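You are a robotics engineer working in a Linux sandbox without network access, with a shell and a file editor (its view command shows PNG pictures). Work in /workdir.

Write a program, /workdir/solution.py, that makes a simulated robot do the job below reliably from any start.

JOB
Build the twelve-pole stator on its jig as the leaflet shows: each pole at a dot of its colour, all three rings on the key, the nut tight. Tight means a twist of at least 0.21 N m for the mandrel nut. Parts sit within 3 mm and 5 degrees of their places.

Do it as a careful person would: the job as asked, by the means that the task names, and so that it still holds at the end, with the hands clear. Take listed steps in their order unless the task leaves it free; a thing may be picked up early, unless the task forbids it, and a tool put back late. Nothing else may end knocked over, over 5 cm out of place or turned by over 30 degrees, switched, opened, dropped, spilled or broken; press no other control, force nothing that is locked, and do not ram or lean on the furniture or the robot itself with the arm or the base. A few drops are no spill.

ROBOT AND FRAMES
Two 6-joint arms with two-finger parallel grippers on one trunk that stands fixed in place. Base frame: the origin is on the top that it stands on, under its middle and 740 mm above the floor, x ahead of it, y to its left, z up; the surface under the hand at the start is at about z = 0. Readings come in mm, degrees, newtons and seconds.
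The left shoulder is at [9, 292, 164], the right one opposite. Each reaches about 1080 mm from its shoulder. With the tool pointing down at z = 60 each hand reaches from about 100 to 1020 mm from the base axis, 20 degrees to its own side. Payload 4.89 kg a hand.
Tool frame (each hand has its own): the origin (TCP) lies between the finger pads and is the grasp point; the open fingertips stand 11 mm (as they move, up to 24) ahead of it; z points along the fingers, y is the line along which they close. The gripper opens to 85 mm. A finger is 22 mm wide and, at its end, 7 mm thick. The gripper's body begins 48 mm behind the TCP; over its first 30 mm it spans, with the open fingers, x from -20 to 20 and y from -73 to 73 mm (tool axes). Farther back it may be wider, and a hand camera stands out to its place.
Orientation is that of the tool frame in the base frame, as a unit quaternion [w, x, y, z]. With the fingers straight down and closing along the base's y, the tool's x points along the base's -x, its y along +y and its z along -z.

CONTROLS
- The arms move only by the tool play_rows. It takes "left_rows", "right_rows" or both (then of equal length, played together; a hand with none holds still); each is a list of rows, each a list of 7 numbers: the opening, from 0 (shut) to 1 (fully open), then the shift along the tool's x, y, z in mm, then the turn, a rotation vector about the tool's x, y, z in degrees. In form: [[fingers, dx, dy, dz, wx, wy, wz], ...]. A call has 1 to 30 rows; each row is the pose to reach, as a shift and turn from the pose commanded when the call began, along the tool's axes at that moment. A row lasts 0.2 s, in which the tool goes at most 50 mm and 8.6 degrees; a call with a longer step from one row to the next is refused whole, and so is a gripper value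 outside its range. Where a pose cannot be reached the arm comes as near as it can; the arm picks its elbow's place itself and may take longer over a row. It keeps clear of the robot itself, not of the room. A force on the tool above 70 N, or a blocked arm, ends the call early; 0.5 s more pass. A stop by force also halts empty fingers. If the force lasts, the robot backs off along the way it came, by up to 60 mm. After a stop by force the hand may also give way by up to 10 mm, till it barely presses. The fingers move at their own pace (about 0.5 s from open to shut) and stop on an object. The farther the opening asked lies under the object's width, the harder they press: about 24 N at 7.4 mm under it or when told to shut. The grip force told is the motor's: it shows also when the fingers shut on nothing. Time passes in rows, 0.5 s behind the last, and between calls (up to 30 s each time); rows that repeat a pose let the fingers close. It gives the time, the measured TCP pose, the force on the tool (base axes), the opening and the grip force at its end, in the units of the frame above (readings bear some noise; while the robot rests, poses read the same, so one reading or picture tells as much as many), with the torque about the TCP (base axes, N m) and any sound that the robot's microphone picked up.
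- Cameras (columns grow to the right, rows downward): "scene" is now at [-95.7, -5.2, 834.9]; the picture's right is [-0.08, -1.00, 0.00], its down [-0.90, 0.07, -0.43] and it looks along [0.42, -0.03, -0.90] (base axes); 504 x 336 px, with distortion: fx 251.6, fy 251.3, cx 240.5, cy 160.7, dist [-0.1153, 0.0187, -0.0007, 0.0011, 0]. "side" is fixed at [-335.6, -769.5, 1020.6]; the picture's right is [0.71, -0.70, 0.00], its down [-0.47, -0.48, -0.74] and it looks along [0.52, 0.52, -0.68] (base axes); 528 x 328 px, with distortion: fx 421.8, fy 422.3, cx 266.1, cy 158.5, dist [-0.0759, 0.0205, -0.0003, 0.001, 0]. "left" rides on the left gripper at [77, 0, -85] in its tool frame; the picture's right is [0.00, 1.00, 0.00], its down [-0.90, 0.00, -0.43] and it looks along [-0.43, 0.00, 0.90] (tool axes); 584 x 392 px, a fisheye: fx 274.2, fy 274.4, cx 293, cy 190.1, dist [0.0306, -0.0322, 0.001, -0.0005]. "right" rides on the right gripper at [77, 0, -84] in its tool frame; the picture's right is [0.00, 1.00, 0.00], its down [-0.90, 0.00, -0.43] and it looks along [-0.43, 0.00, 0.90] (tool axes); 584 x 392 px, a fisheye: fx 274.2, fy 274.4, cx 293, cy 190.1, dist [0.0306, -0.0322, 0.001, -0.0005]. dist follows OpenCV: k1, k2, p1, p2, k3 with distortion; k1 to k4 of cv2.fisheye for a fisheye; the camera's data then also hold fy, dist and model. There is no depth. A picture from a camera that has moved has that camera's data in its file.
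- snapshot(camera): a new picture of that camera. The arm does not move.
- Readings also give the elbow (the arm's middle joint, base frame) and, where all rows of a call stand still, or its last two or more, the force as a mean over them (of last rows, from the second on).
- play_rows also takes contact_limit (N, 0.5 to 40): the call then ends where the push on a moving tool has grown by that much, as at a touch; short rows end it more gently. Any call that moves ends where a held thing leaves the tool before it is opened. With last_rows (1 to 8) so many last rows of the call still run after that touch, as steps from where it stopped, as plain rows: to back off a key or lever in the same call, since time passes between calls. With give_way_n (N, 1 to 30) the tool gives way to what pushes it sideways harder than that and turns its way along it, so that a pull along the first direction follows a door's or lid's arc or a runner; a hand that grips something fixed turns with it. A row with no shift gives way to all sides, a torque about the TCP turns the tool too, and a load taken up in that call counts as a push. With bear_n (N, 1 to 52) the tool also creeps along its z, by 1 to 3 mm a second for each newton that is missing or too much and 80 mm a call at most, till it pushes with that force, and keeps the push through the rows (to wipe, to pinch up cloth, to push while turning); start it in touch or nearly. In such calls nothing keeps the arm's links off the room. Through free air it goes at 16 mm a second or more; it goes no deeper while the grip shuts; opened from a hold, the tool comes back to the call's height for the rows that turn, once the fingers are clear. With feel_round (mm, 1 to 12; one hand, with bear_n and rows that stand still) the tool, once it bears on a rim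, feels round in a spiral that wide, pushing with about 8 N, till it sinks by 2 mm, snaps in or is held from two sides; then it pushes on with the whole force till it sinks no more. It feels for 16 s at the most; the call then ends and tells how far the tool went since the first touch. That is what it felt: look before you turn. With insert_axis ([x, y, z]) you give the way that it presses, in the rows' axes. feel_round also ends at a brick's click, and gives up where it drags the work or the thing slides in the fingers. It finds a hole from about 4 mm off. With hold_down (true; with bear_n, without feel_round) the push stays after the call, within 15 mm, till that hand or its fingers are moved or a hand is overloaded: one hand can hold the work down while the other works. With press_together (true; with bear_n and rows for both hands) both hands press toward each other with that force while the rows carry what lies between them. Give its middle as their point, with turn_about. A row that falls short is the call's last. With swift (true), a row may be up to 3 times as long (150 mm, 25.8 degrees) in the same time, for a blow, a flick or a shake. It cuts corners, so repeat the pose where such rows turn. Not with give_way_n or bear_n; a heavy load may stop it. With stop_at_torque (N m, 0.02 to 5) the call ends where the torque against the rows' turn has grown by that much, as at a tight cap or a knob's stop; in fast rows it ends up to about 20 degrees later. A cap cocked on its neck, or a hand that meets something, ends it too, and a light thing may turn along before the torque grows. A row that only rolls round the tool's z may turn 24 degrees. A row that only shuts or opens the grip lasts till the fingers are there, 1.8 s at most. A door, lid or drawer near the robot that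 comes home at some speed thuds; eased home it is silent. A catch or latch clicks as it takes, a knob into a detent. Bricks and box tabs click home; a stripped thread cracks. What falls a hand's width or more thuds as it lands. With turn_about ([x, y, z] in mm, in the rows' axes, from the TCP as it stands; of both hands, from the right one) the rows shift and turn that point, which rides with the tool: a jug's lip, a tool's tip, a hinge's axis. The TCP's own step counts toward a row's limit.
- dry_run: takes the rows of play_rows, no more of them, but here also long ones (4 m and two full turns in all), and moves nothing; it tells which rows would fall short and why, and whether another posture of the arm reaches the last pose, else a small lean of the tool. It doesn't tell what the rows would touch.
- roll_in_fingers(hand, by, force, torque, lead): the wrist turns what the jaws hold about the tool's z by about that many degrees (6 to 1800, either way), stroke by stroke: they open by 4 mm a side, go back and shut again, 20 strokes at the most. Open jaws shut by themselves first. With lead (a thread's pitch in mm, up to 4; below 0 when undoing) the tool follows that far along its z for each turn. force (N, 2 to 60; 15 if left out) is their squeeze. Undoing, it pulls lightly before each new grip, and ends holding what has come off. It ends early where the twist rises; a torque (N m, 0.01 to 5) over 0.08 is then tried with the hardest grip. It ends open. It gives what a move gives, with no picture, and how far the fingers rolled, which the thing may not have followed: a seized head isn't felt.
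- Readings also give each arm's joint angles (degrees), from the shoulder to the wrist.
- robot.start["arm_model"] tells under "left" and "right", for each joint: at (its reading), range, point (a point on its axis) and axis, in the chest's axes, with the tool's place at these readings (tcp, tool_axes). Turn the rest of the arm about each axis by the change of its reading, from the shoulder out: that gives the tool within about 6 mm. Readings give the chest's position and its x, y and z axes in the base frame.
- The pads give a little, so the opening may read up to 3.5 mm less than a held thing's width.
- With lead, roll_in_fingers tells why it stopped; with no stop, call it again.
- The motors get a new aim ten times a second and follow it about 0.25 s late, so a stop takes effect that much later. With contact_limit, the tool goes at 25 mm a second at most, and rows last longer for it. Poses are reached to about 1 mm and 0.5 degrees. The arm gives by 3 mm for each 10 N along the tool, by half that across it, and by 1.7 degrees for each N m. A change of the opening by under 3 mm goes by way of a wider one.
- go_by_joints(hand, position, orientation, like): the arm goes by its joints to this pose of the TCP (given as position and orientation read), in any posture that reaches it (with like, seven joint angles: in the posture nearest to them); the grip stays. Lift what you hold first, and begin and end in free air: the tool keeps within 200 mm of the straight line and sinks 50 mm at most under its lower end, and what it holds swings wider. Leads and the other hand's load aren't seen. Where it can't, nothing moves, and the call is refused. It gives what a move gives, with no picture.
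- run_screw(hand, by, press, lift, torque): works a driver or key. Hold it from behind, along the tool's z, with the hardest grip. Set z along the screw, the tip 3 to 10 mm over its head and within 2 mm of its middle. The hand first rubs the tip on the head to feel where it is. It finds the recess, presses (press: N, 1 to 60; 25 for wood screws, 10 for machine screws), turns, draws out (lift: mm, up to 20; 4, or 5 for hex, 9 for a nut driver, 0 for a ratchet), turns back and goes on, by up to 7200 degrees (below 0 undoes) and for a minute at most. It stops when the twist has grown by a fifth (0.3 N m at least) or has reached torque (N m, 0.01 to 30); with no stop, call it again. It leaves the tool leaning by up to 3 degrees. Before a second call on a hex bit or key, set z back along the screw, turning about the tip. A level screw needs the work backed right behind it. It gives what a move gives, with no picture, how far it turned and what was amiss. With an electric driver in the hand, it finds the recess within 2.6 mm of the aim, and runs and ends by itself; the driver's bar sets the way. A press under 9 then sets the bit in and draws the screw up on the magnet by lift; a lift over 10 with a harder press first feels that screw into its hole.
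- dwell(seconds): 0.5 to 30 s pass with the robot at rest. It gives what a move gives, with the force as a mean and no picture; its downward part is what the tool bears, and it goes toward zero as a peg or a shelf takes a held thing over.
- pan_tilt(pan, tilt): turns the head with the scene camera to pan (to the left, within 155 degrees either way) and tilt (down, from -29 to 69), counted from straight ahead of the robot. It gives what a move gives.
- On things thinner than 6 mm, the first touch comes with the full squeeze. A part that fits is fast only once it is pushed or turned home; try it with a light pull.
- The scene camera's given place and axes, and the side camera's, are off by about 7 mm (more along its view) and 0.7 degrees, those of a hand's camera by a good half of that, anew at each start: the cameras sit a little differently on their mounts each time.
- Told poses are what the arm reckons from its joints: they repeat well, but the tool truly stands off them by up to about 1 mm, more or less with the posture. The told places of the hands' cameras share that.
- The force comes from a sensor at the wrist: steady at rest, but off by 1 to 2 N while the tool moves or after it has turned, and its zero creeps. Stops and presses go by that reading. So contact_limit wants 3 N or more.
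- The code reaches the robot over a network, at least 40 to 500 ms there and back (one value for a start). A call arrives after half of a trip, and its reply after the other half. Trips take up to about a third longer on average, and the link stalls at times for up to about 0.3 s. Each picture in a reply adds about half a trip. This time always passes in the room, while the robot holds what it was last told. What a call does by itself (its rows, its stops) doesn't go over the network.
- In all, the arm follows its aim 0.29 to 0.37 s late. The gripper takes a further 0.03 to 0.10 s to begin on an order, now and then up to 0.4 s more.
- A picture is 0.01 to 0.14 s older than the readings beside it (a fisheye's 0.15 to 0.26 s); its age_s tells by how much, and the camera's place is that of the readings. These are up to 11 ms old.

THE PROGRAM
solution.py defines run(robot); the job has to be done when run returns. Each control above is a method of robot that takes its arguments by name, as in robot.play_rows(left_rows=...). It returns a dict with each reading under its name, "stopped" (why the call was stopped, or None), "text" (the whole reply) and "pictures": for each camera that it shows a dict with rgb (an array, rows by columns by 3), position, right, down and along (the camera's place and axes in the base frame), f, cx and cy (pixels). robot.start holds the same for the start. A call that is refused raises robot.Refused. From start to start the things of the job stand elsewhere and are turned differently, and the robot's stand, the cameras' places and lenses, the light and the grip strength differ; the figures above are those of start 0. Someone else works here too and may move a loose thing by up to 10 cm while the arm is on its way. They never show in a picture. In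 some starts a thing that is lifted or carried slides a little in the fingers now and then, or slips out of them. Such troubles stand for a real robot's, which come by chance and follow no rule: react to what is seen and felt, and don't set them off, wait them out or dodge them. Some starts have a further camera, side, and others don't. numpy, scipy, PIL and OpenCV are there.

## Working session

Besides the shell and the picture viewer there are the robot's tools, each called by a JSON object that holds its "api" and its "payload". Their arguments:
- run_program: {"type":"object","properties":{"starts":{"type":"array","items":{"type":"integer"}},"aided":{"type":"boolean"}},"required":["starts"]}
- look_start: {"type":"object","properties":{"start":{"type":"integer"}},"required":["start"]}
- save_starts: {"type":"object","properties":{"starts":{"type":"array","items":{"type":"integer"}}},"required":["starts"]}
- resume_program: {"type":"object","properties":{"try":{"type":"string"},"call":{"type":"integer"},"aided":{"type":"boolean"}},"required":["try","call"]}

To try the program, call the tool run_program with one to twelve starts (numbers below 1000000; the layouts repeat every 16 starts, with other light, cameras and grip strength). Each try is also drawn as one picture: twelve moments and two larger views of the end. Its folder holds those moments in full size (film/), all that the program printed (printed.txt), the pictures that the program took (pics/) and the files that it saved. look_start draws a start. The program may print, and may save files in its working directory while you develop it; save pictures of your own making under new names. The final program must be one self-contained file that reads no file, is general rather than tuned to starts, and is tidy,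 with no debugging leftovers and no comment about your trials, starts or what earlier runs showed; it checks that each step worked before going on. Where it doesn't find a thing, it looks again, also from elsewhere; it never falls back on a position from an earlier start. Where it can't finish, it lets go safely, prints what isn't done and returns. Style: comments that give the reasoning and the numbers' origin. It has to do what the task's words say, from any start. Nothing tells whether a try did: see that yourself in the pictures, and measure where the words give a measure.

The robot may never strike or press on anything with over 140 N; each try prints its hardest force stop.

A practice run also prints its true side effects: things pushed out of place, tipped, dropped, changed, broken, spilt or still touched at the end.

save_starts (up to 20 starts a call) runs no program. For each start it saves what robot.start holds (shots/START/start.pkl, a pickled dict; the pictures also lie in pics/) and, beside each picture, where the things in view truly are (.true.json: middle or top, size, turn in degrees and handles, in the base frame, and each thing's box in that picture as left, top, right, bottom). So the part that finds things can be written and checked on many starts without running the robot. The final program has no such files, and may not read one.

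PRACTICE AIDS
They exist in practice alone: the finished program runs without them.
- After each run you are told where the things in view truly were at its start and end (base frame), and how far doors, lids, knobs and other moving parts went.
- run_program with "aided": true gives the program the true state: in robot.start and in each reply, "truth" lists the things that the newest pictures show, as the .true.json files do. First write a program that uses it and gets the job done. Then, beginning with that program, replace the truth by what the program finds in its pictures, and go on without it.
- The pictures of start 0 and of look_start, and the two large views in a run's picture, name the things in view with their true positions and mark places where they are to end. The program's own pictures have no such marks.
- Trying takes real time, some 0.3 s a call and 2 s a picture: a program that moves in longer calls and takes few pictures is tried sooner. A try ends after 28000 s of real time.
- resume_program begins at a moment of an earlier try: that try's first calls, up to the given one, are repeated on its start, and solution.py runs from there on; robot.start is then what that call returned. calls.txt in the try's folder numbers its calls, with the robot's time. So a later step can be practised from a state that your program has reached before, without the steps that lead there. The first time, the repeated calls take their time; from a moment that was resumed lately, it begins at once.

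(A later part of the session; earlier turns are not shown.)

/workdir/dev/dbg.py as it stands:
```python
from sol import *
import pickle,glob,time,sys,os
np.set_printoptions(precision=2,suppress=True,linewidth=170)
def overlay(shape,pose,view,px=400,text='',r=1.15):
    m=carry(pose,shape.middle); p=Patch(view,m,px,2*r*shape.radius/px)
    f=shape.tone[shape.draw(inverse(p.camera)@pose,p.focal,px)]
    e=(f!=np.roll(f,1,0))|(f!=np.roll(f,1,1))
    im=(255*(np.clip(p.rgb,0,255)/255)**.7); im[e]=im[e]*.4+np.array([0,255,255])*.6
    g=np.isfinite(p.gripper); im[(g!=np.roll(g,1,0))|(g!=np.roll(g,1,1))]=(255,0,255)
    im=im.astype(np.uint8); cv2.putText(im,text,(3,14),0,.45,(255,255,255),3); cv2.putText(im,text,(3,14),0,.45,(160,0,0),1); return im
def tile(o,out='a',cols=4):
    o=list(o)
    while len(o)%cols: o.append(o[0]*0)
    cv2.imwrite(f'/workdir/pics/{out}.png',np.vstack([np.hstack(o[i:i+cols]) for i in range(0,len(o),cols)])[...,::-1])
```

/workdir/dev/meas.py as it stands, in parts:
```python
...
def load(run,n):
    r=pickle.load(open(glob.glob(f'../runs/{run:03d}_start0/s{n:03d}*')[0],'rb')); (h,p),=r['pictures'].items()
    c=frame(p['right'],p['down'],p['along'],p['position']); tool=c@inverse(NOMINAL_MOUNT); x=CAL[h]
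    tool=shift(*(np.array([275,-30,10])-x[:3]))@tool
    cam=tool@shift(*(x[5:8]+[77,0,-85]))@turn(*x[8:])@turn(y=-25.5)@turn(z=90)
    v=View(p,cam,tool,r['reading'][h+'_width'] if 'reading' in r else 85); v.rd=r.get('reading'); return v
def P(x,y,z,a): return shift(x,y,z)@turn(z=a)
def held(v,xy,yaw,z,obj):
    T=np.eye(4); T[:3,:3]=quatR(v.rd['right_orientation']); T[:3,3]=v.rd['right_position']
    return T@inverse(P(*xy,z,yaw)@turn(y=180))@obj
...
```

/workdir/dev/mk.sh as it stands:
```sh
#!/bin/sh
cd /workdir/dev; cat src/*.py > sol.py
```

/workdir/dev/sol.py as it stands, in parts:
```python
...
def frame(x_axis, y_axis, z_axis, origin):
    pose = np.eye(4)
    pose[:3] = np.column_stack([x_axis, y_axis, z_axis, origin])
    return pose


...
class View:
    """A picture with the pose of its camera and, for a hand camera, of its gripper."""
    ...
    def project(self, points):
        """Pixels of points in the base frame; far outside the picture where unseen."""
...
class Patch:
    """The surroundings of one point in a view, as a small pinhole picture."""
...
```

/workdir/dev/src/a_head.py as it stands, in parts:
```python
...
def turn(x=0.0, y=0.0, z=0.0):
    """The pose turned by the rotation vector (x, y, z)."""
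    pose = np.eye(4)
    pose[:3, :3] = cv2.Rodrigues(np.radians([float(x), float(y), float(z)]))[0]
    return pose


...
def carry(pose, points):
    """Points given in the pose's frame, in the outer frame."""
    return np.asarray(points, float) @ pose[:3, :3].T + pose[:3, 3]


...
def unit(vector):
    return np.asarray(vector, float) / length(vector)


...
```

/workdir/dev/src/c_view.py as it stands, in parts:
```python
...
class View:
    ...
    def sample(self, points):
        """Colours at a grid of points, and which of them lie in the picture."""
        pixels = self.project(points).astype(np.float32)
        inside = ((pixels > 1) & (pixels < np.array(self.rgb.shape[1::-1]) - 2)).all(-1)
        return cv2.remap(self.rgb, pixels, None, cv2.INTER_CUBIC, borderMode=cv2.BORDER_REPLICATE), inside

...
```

View /workdir/pics/pole.png

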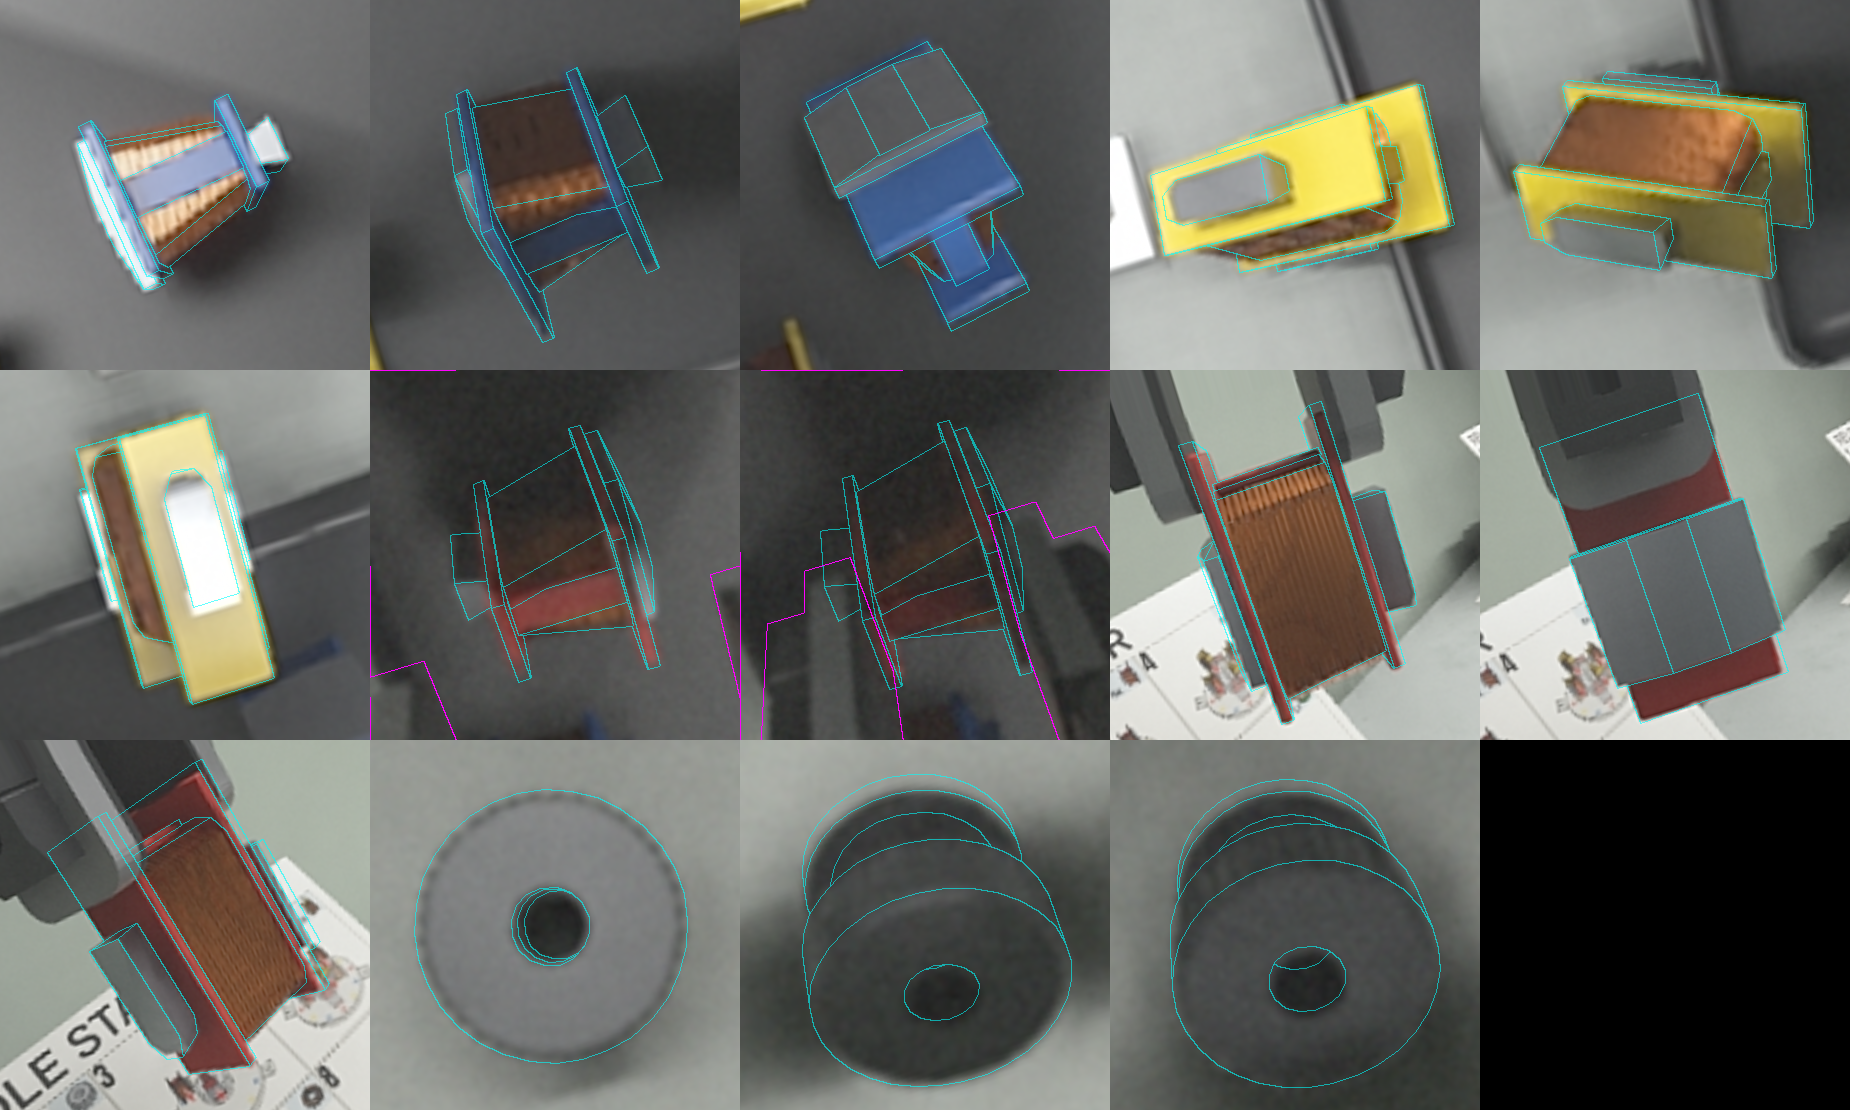

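View /workdir/pics/hub.png

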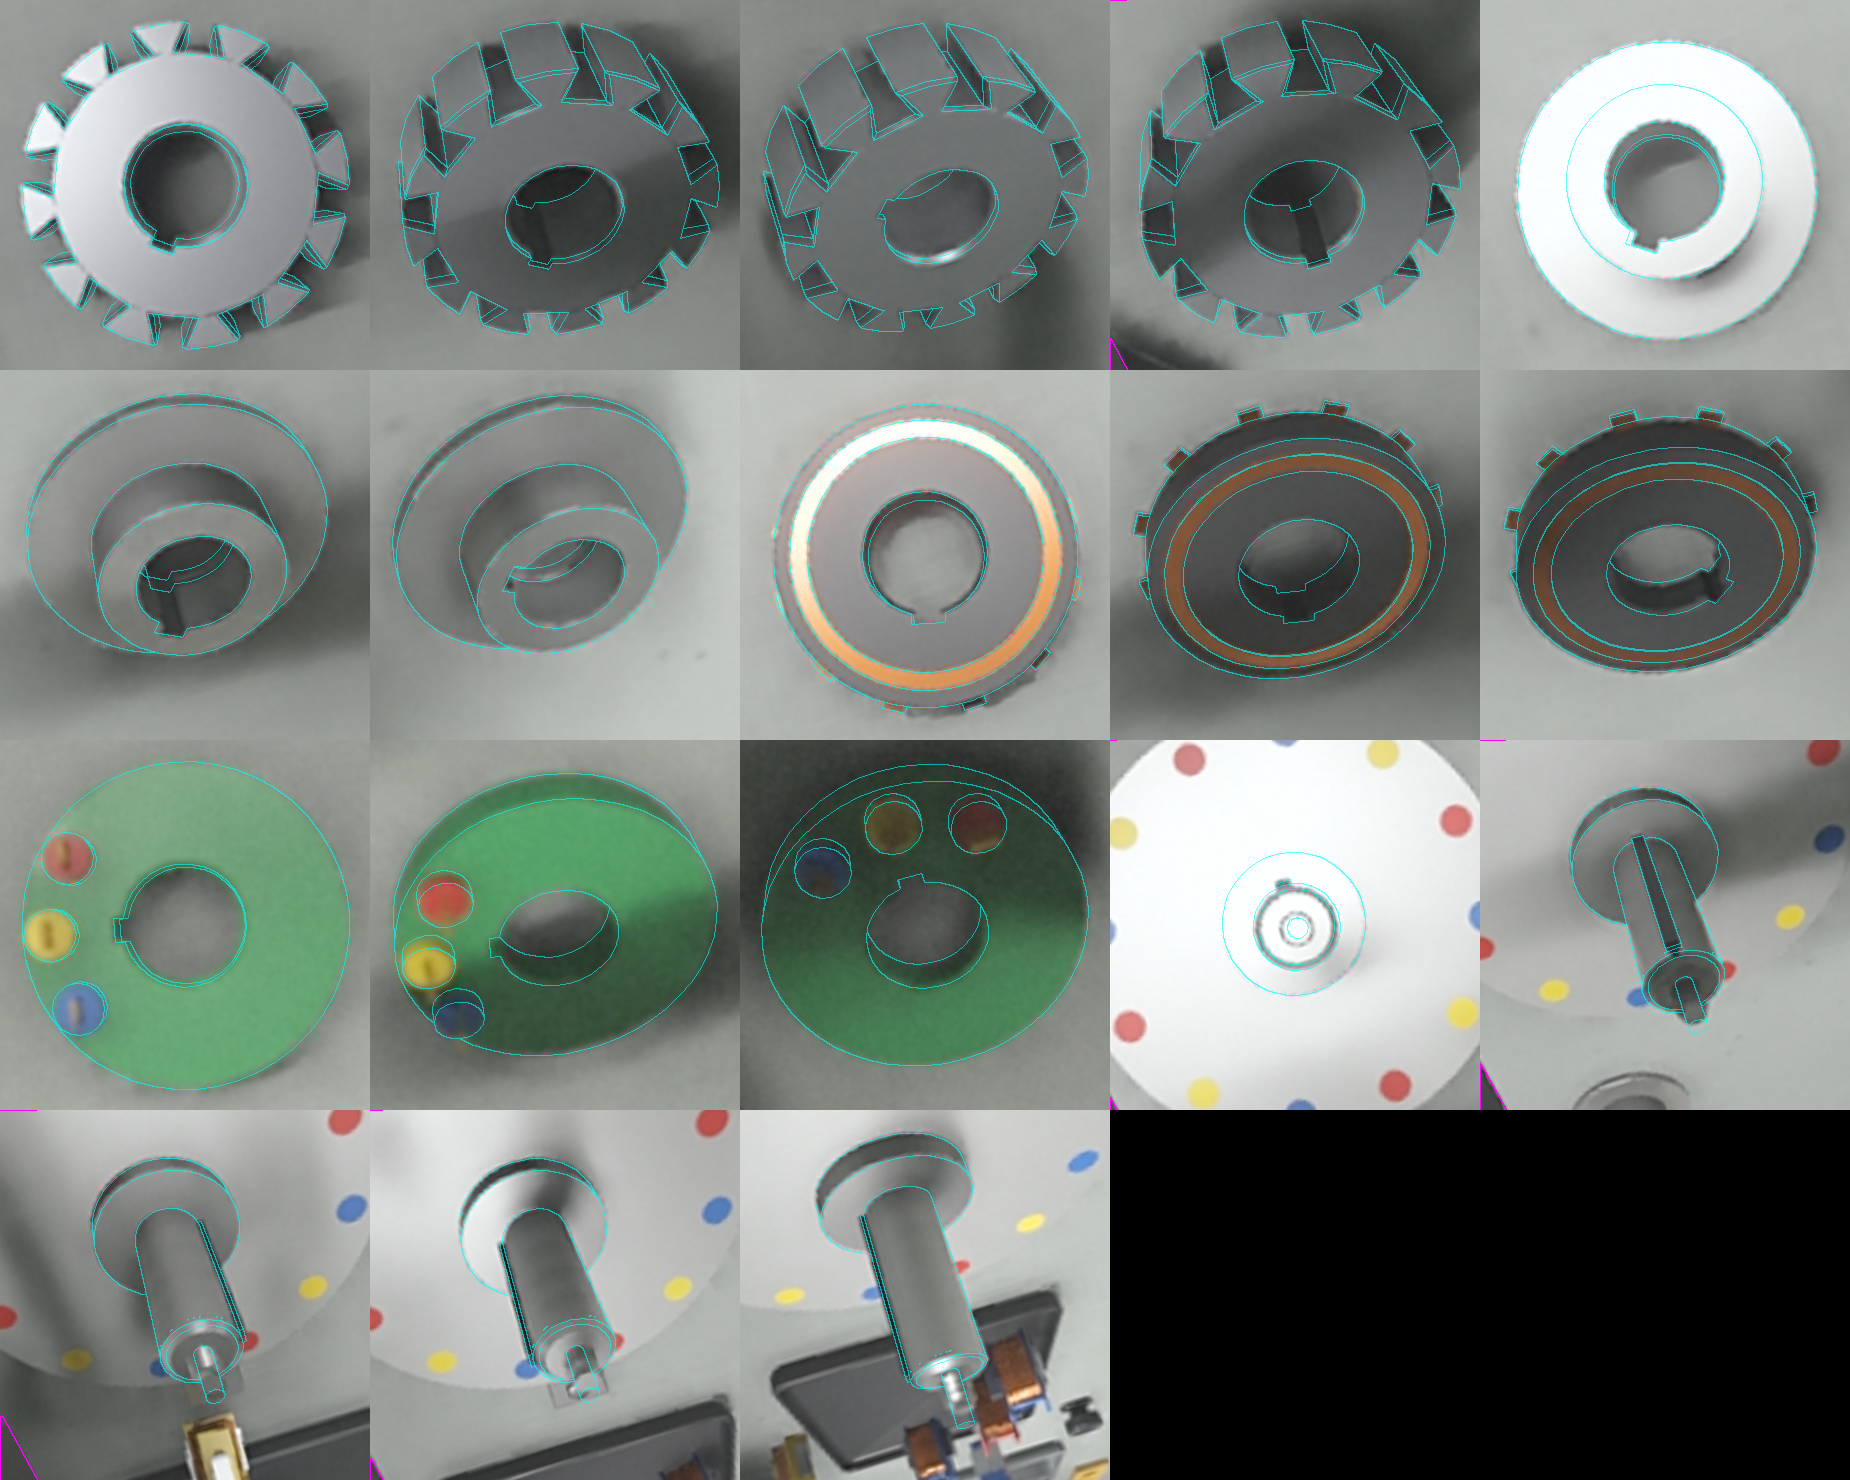

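```bash
cd /workdir/dev; cat > m2.py <<'E'
from meas import *
def plane(v,O,ex,ez,x0,x1,z0,z1,px=600):
    s=px/(x1-x0); A,B=np.meshgrid(x0+np.arange(px)/s,z1-np.arange(px)/s)
    im=v.sample(np.array(O)+A[...,None]*ex+B[...,None]*ez)[0]; im=(255*(np.clip(im,0,255)/255)**.7).astype(np.uint8); g=im.copy()
    for x in range(x0,x1):
        if x%5==0: cv2.line(g,(int((x-x0)*s),0),(int((x-x0)*s),px),(0,255,255)); cv2.putText(im,str(x),(int((x-x0)*s),px-5),0,.45,(255,0,0))
    for z in range(z0,z1):
        if z%5==0: cv2.line(g,(0,int((z1-z)*s)),(px,int((z1-z)*s)),(0,255,255)); cv2.putText(im,str(z),(0,int((z1-z)*s)),0,.45,(255,0,0))
    return cv2.addWeighted(im,.7,g,.3,0)
Z=np.array([0,0,1.]); o=[]
o.append(plane(load(3,20),[274.7,-30,0],np.array([1.,0,0]),Z,-18,18,54,90))
o.append(plane(load(2,5),[263,-30,0],np.array([0,1.,0]),Z,-18,18,48,84))
v=load(4,45); T=held(v,(375.5,-399.4),0,37.5,P(375.5,-399.4,0,0)); ex=unit(np.cross(T[:3,3]-v.camera[:3,3],Z)); o.append(plane(v,T[:3,3],ex,Z,-18,18,-10,26))
v=load(4,12); T=P(405.33,-5.4,304.14,46.8); o.append(plane(v,T[:3,3],T[:3,0],Z,-24,24,-3,45))
v=load(2,16); T=P(281.25,75.2,8.2,84.4)@turn(y=56.7); o.append(plane(load(2,14),carry(T,[-16,0,0]),T[:3,1],T[:3,2],-16,16,0,32))
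v=load(2,9); o.append(plane(v,[315.88,361.45,20],np.array([0,1.,0]),np.array([1.,0,0]),-34,34,-40,28))
tile(o,'a',3)
E
python3 m2.py
```

```text
(no output)
```

View /workdir/pics/a.png

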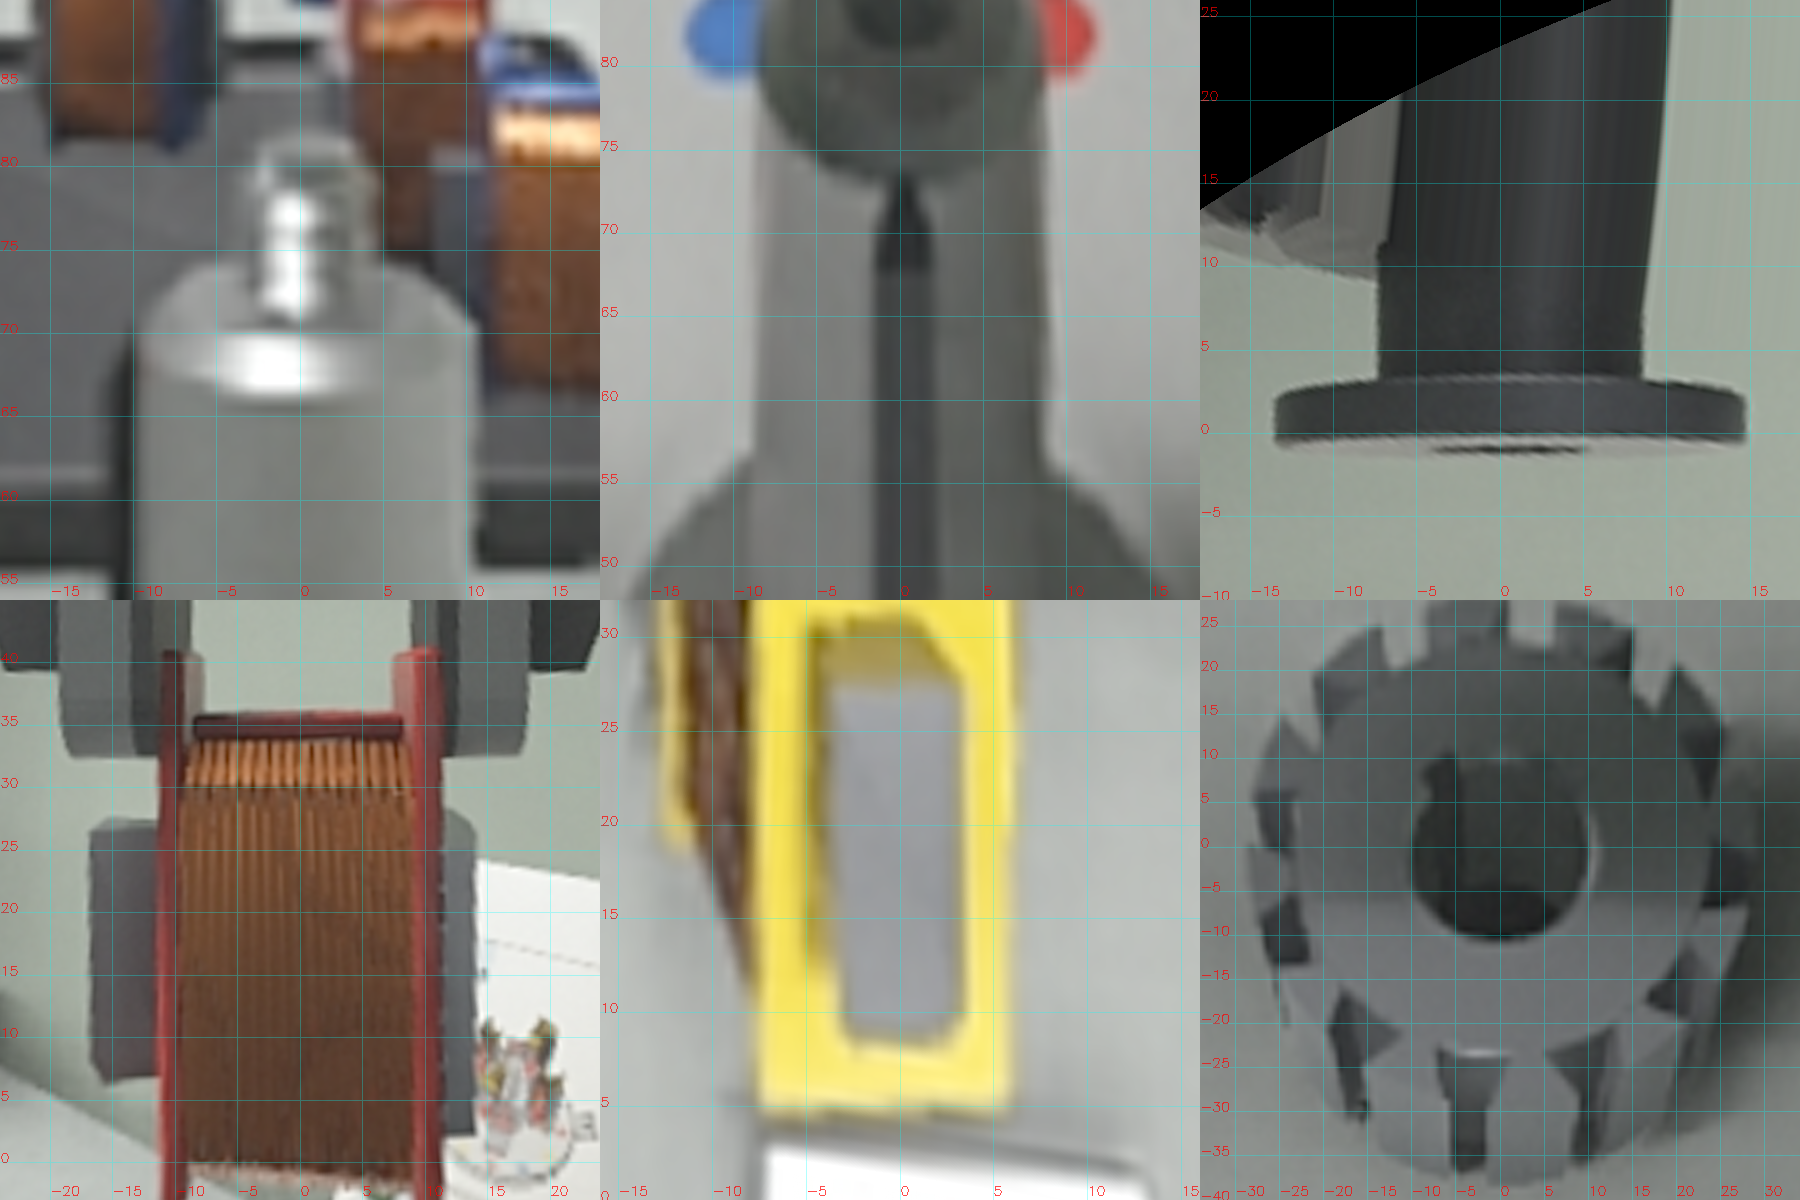

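```bash
cd /workdir/dev
cat > m3.py <<'E'
from meas import *
st=pickle.load(open('../shots/0/start.pkl','rb'))
def V(p): return View(p,frame(p['right'],p['down'],p['along'],p['position']))
sc=V(st['pictures']['scene']); a=load(3,21); b=load(3,38); l0=load(2,0)
A=lambda x,y:(a,(583-(x-876)/1.5,391-y/1.5)); B=lambda x,y:(b,(583-x/1.5,391-(y-588)/1.5)); S=lambda x,y:(sc,(x/3-.33,y/3-.33)); L=lambda x,y:(l0,(583-x/1.6,391-y/1.6))
def tri(n,x0,*ob):
    r=least_squares(lambda X:np.concatenate([v.project(X)-uv for v,uv in ob]),x0); print(n,r.x,r.fun.std().round(1))
tri('br R',[60,-20,130],A(1260,297),B(474,905),S(733,639)); tri('br L',[60,20,130],A(1311,320),B(494,873),S(680,643))
tri('mast foot',[0,0,130],A(1326,262),B(408,858),S(710,718)); tri('ring',[-80,0,130],A(1364,210),B(345,826))
tri('leaf BL',[530,200,0],L(193,520),S(533,341)); tri('leaf BR',[530,-200,0],L(716,503),S(840,310)); tri('leaf TL',[650,200,250],L(72,124),S(488,106)); tri('leaf TR',[650,-200,250],L(810,119),S(843,75))
for n in (0,1):
    p=pickle.load(open(glob.glob(f'../runs/003_start0/s00{n}*')[0],'rb'))['pictures']['scene']; v=V(p)
    for uv,z in ([((281,352),0),((523,232),0),((160,503),-660),((305,428),-660)] if n==0 else [((0,168),-660),((470,455),-660)]):
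        print(least_squares(lambda X:v.project([*X,z])-np.array(uv)/1.5,v.camera[:2,3]+v.camera[:2,2]*1000).x)
for s in (1,7,12):
    m=pickle.load(open(f'../shots/{s}/start.pkl','rb'))['arm_model']; print(m['left']['point'][0],m['right']['point'][0])
o=[]
for n in (2,5,8,11,26,32,38,44):
    v=load(4,n); o.append(Patch(v,carry(v.tool,[0,0,25]),400,.22).rgb.clip(0,255).astype(np.uint8))
tile(o)
E
python3 m3.py
```

```text
br R [ 73.49 -23.45 107.4 ] 1.2
br L [ 71.16  25.07 103.53] 1.1
mast foot [ -2.11   0.3  104.58] 1.4
ring [-80.81   2.04 115.8 ] 0.8
leaf BL [522.45 201.23  12.63] 0.1
leaf BR [ 539.75 -215.69    6.05] 0.5
leaf TL [666.49 203.43 267.79] 0.3
leaf TR [ 692.53 -217.59  251.09] 1.0
[-57.91 579.26]
[811.59 585.12]
[-635.37  608.1 ]
[-58.88 609.67]
[-3970.5    637.72]
[-42.69 614.39]
[60.0, 420.0, 0.0] [60.0, -420.0, 0.0]
[60.0, 420.0, 0.0] [60.0, -420.0, 0.0]
[60.0, 420.0, 0.0] [60.0, -420.0, 0.0]
```

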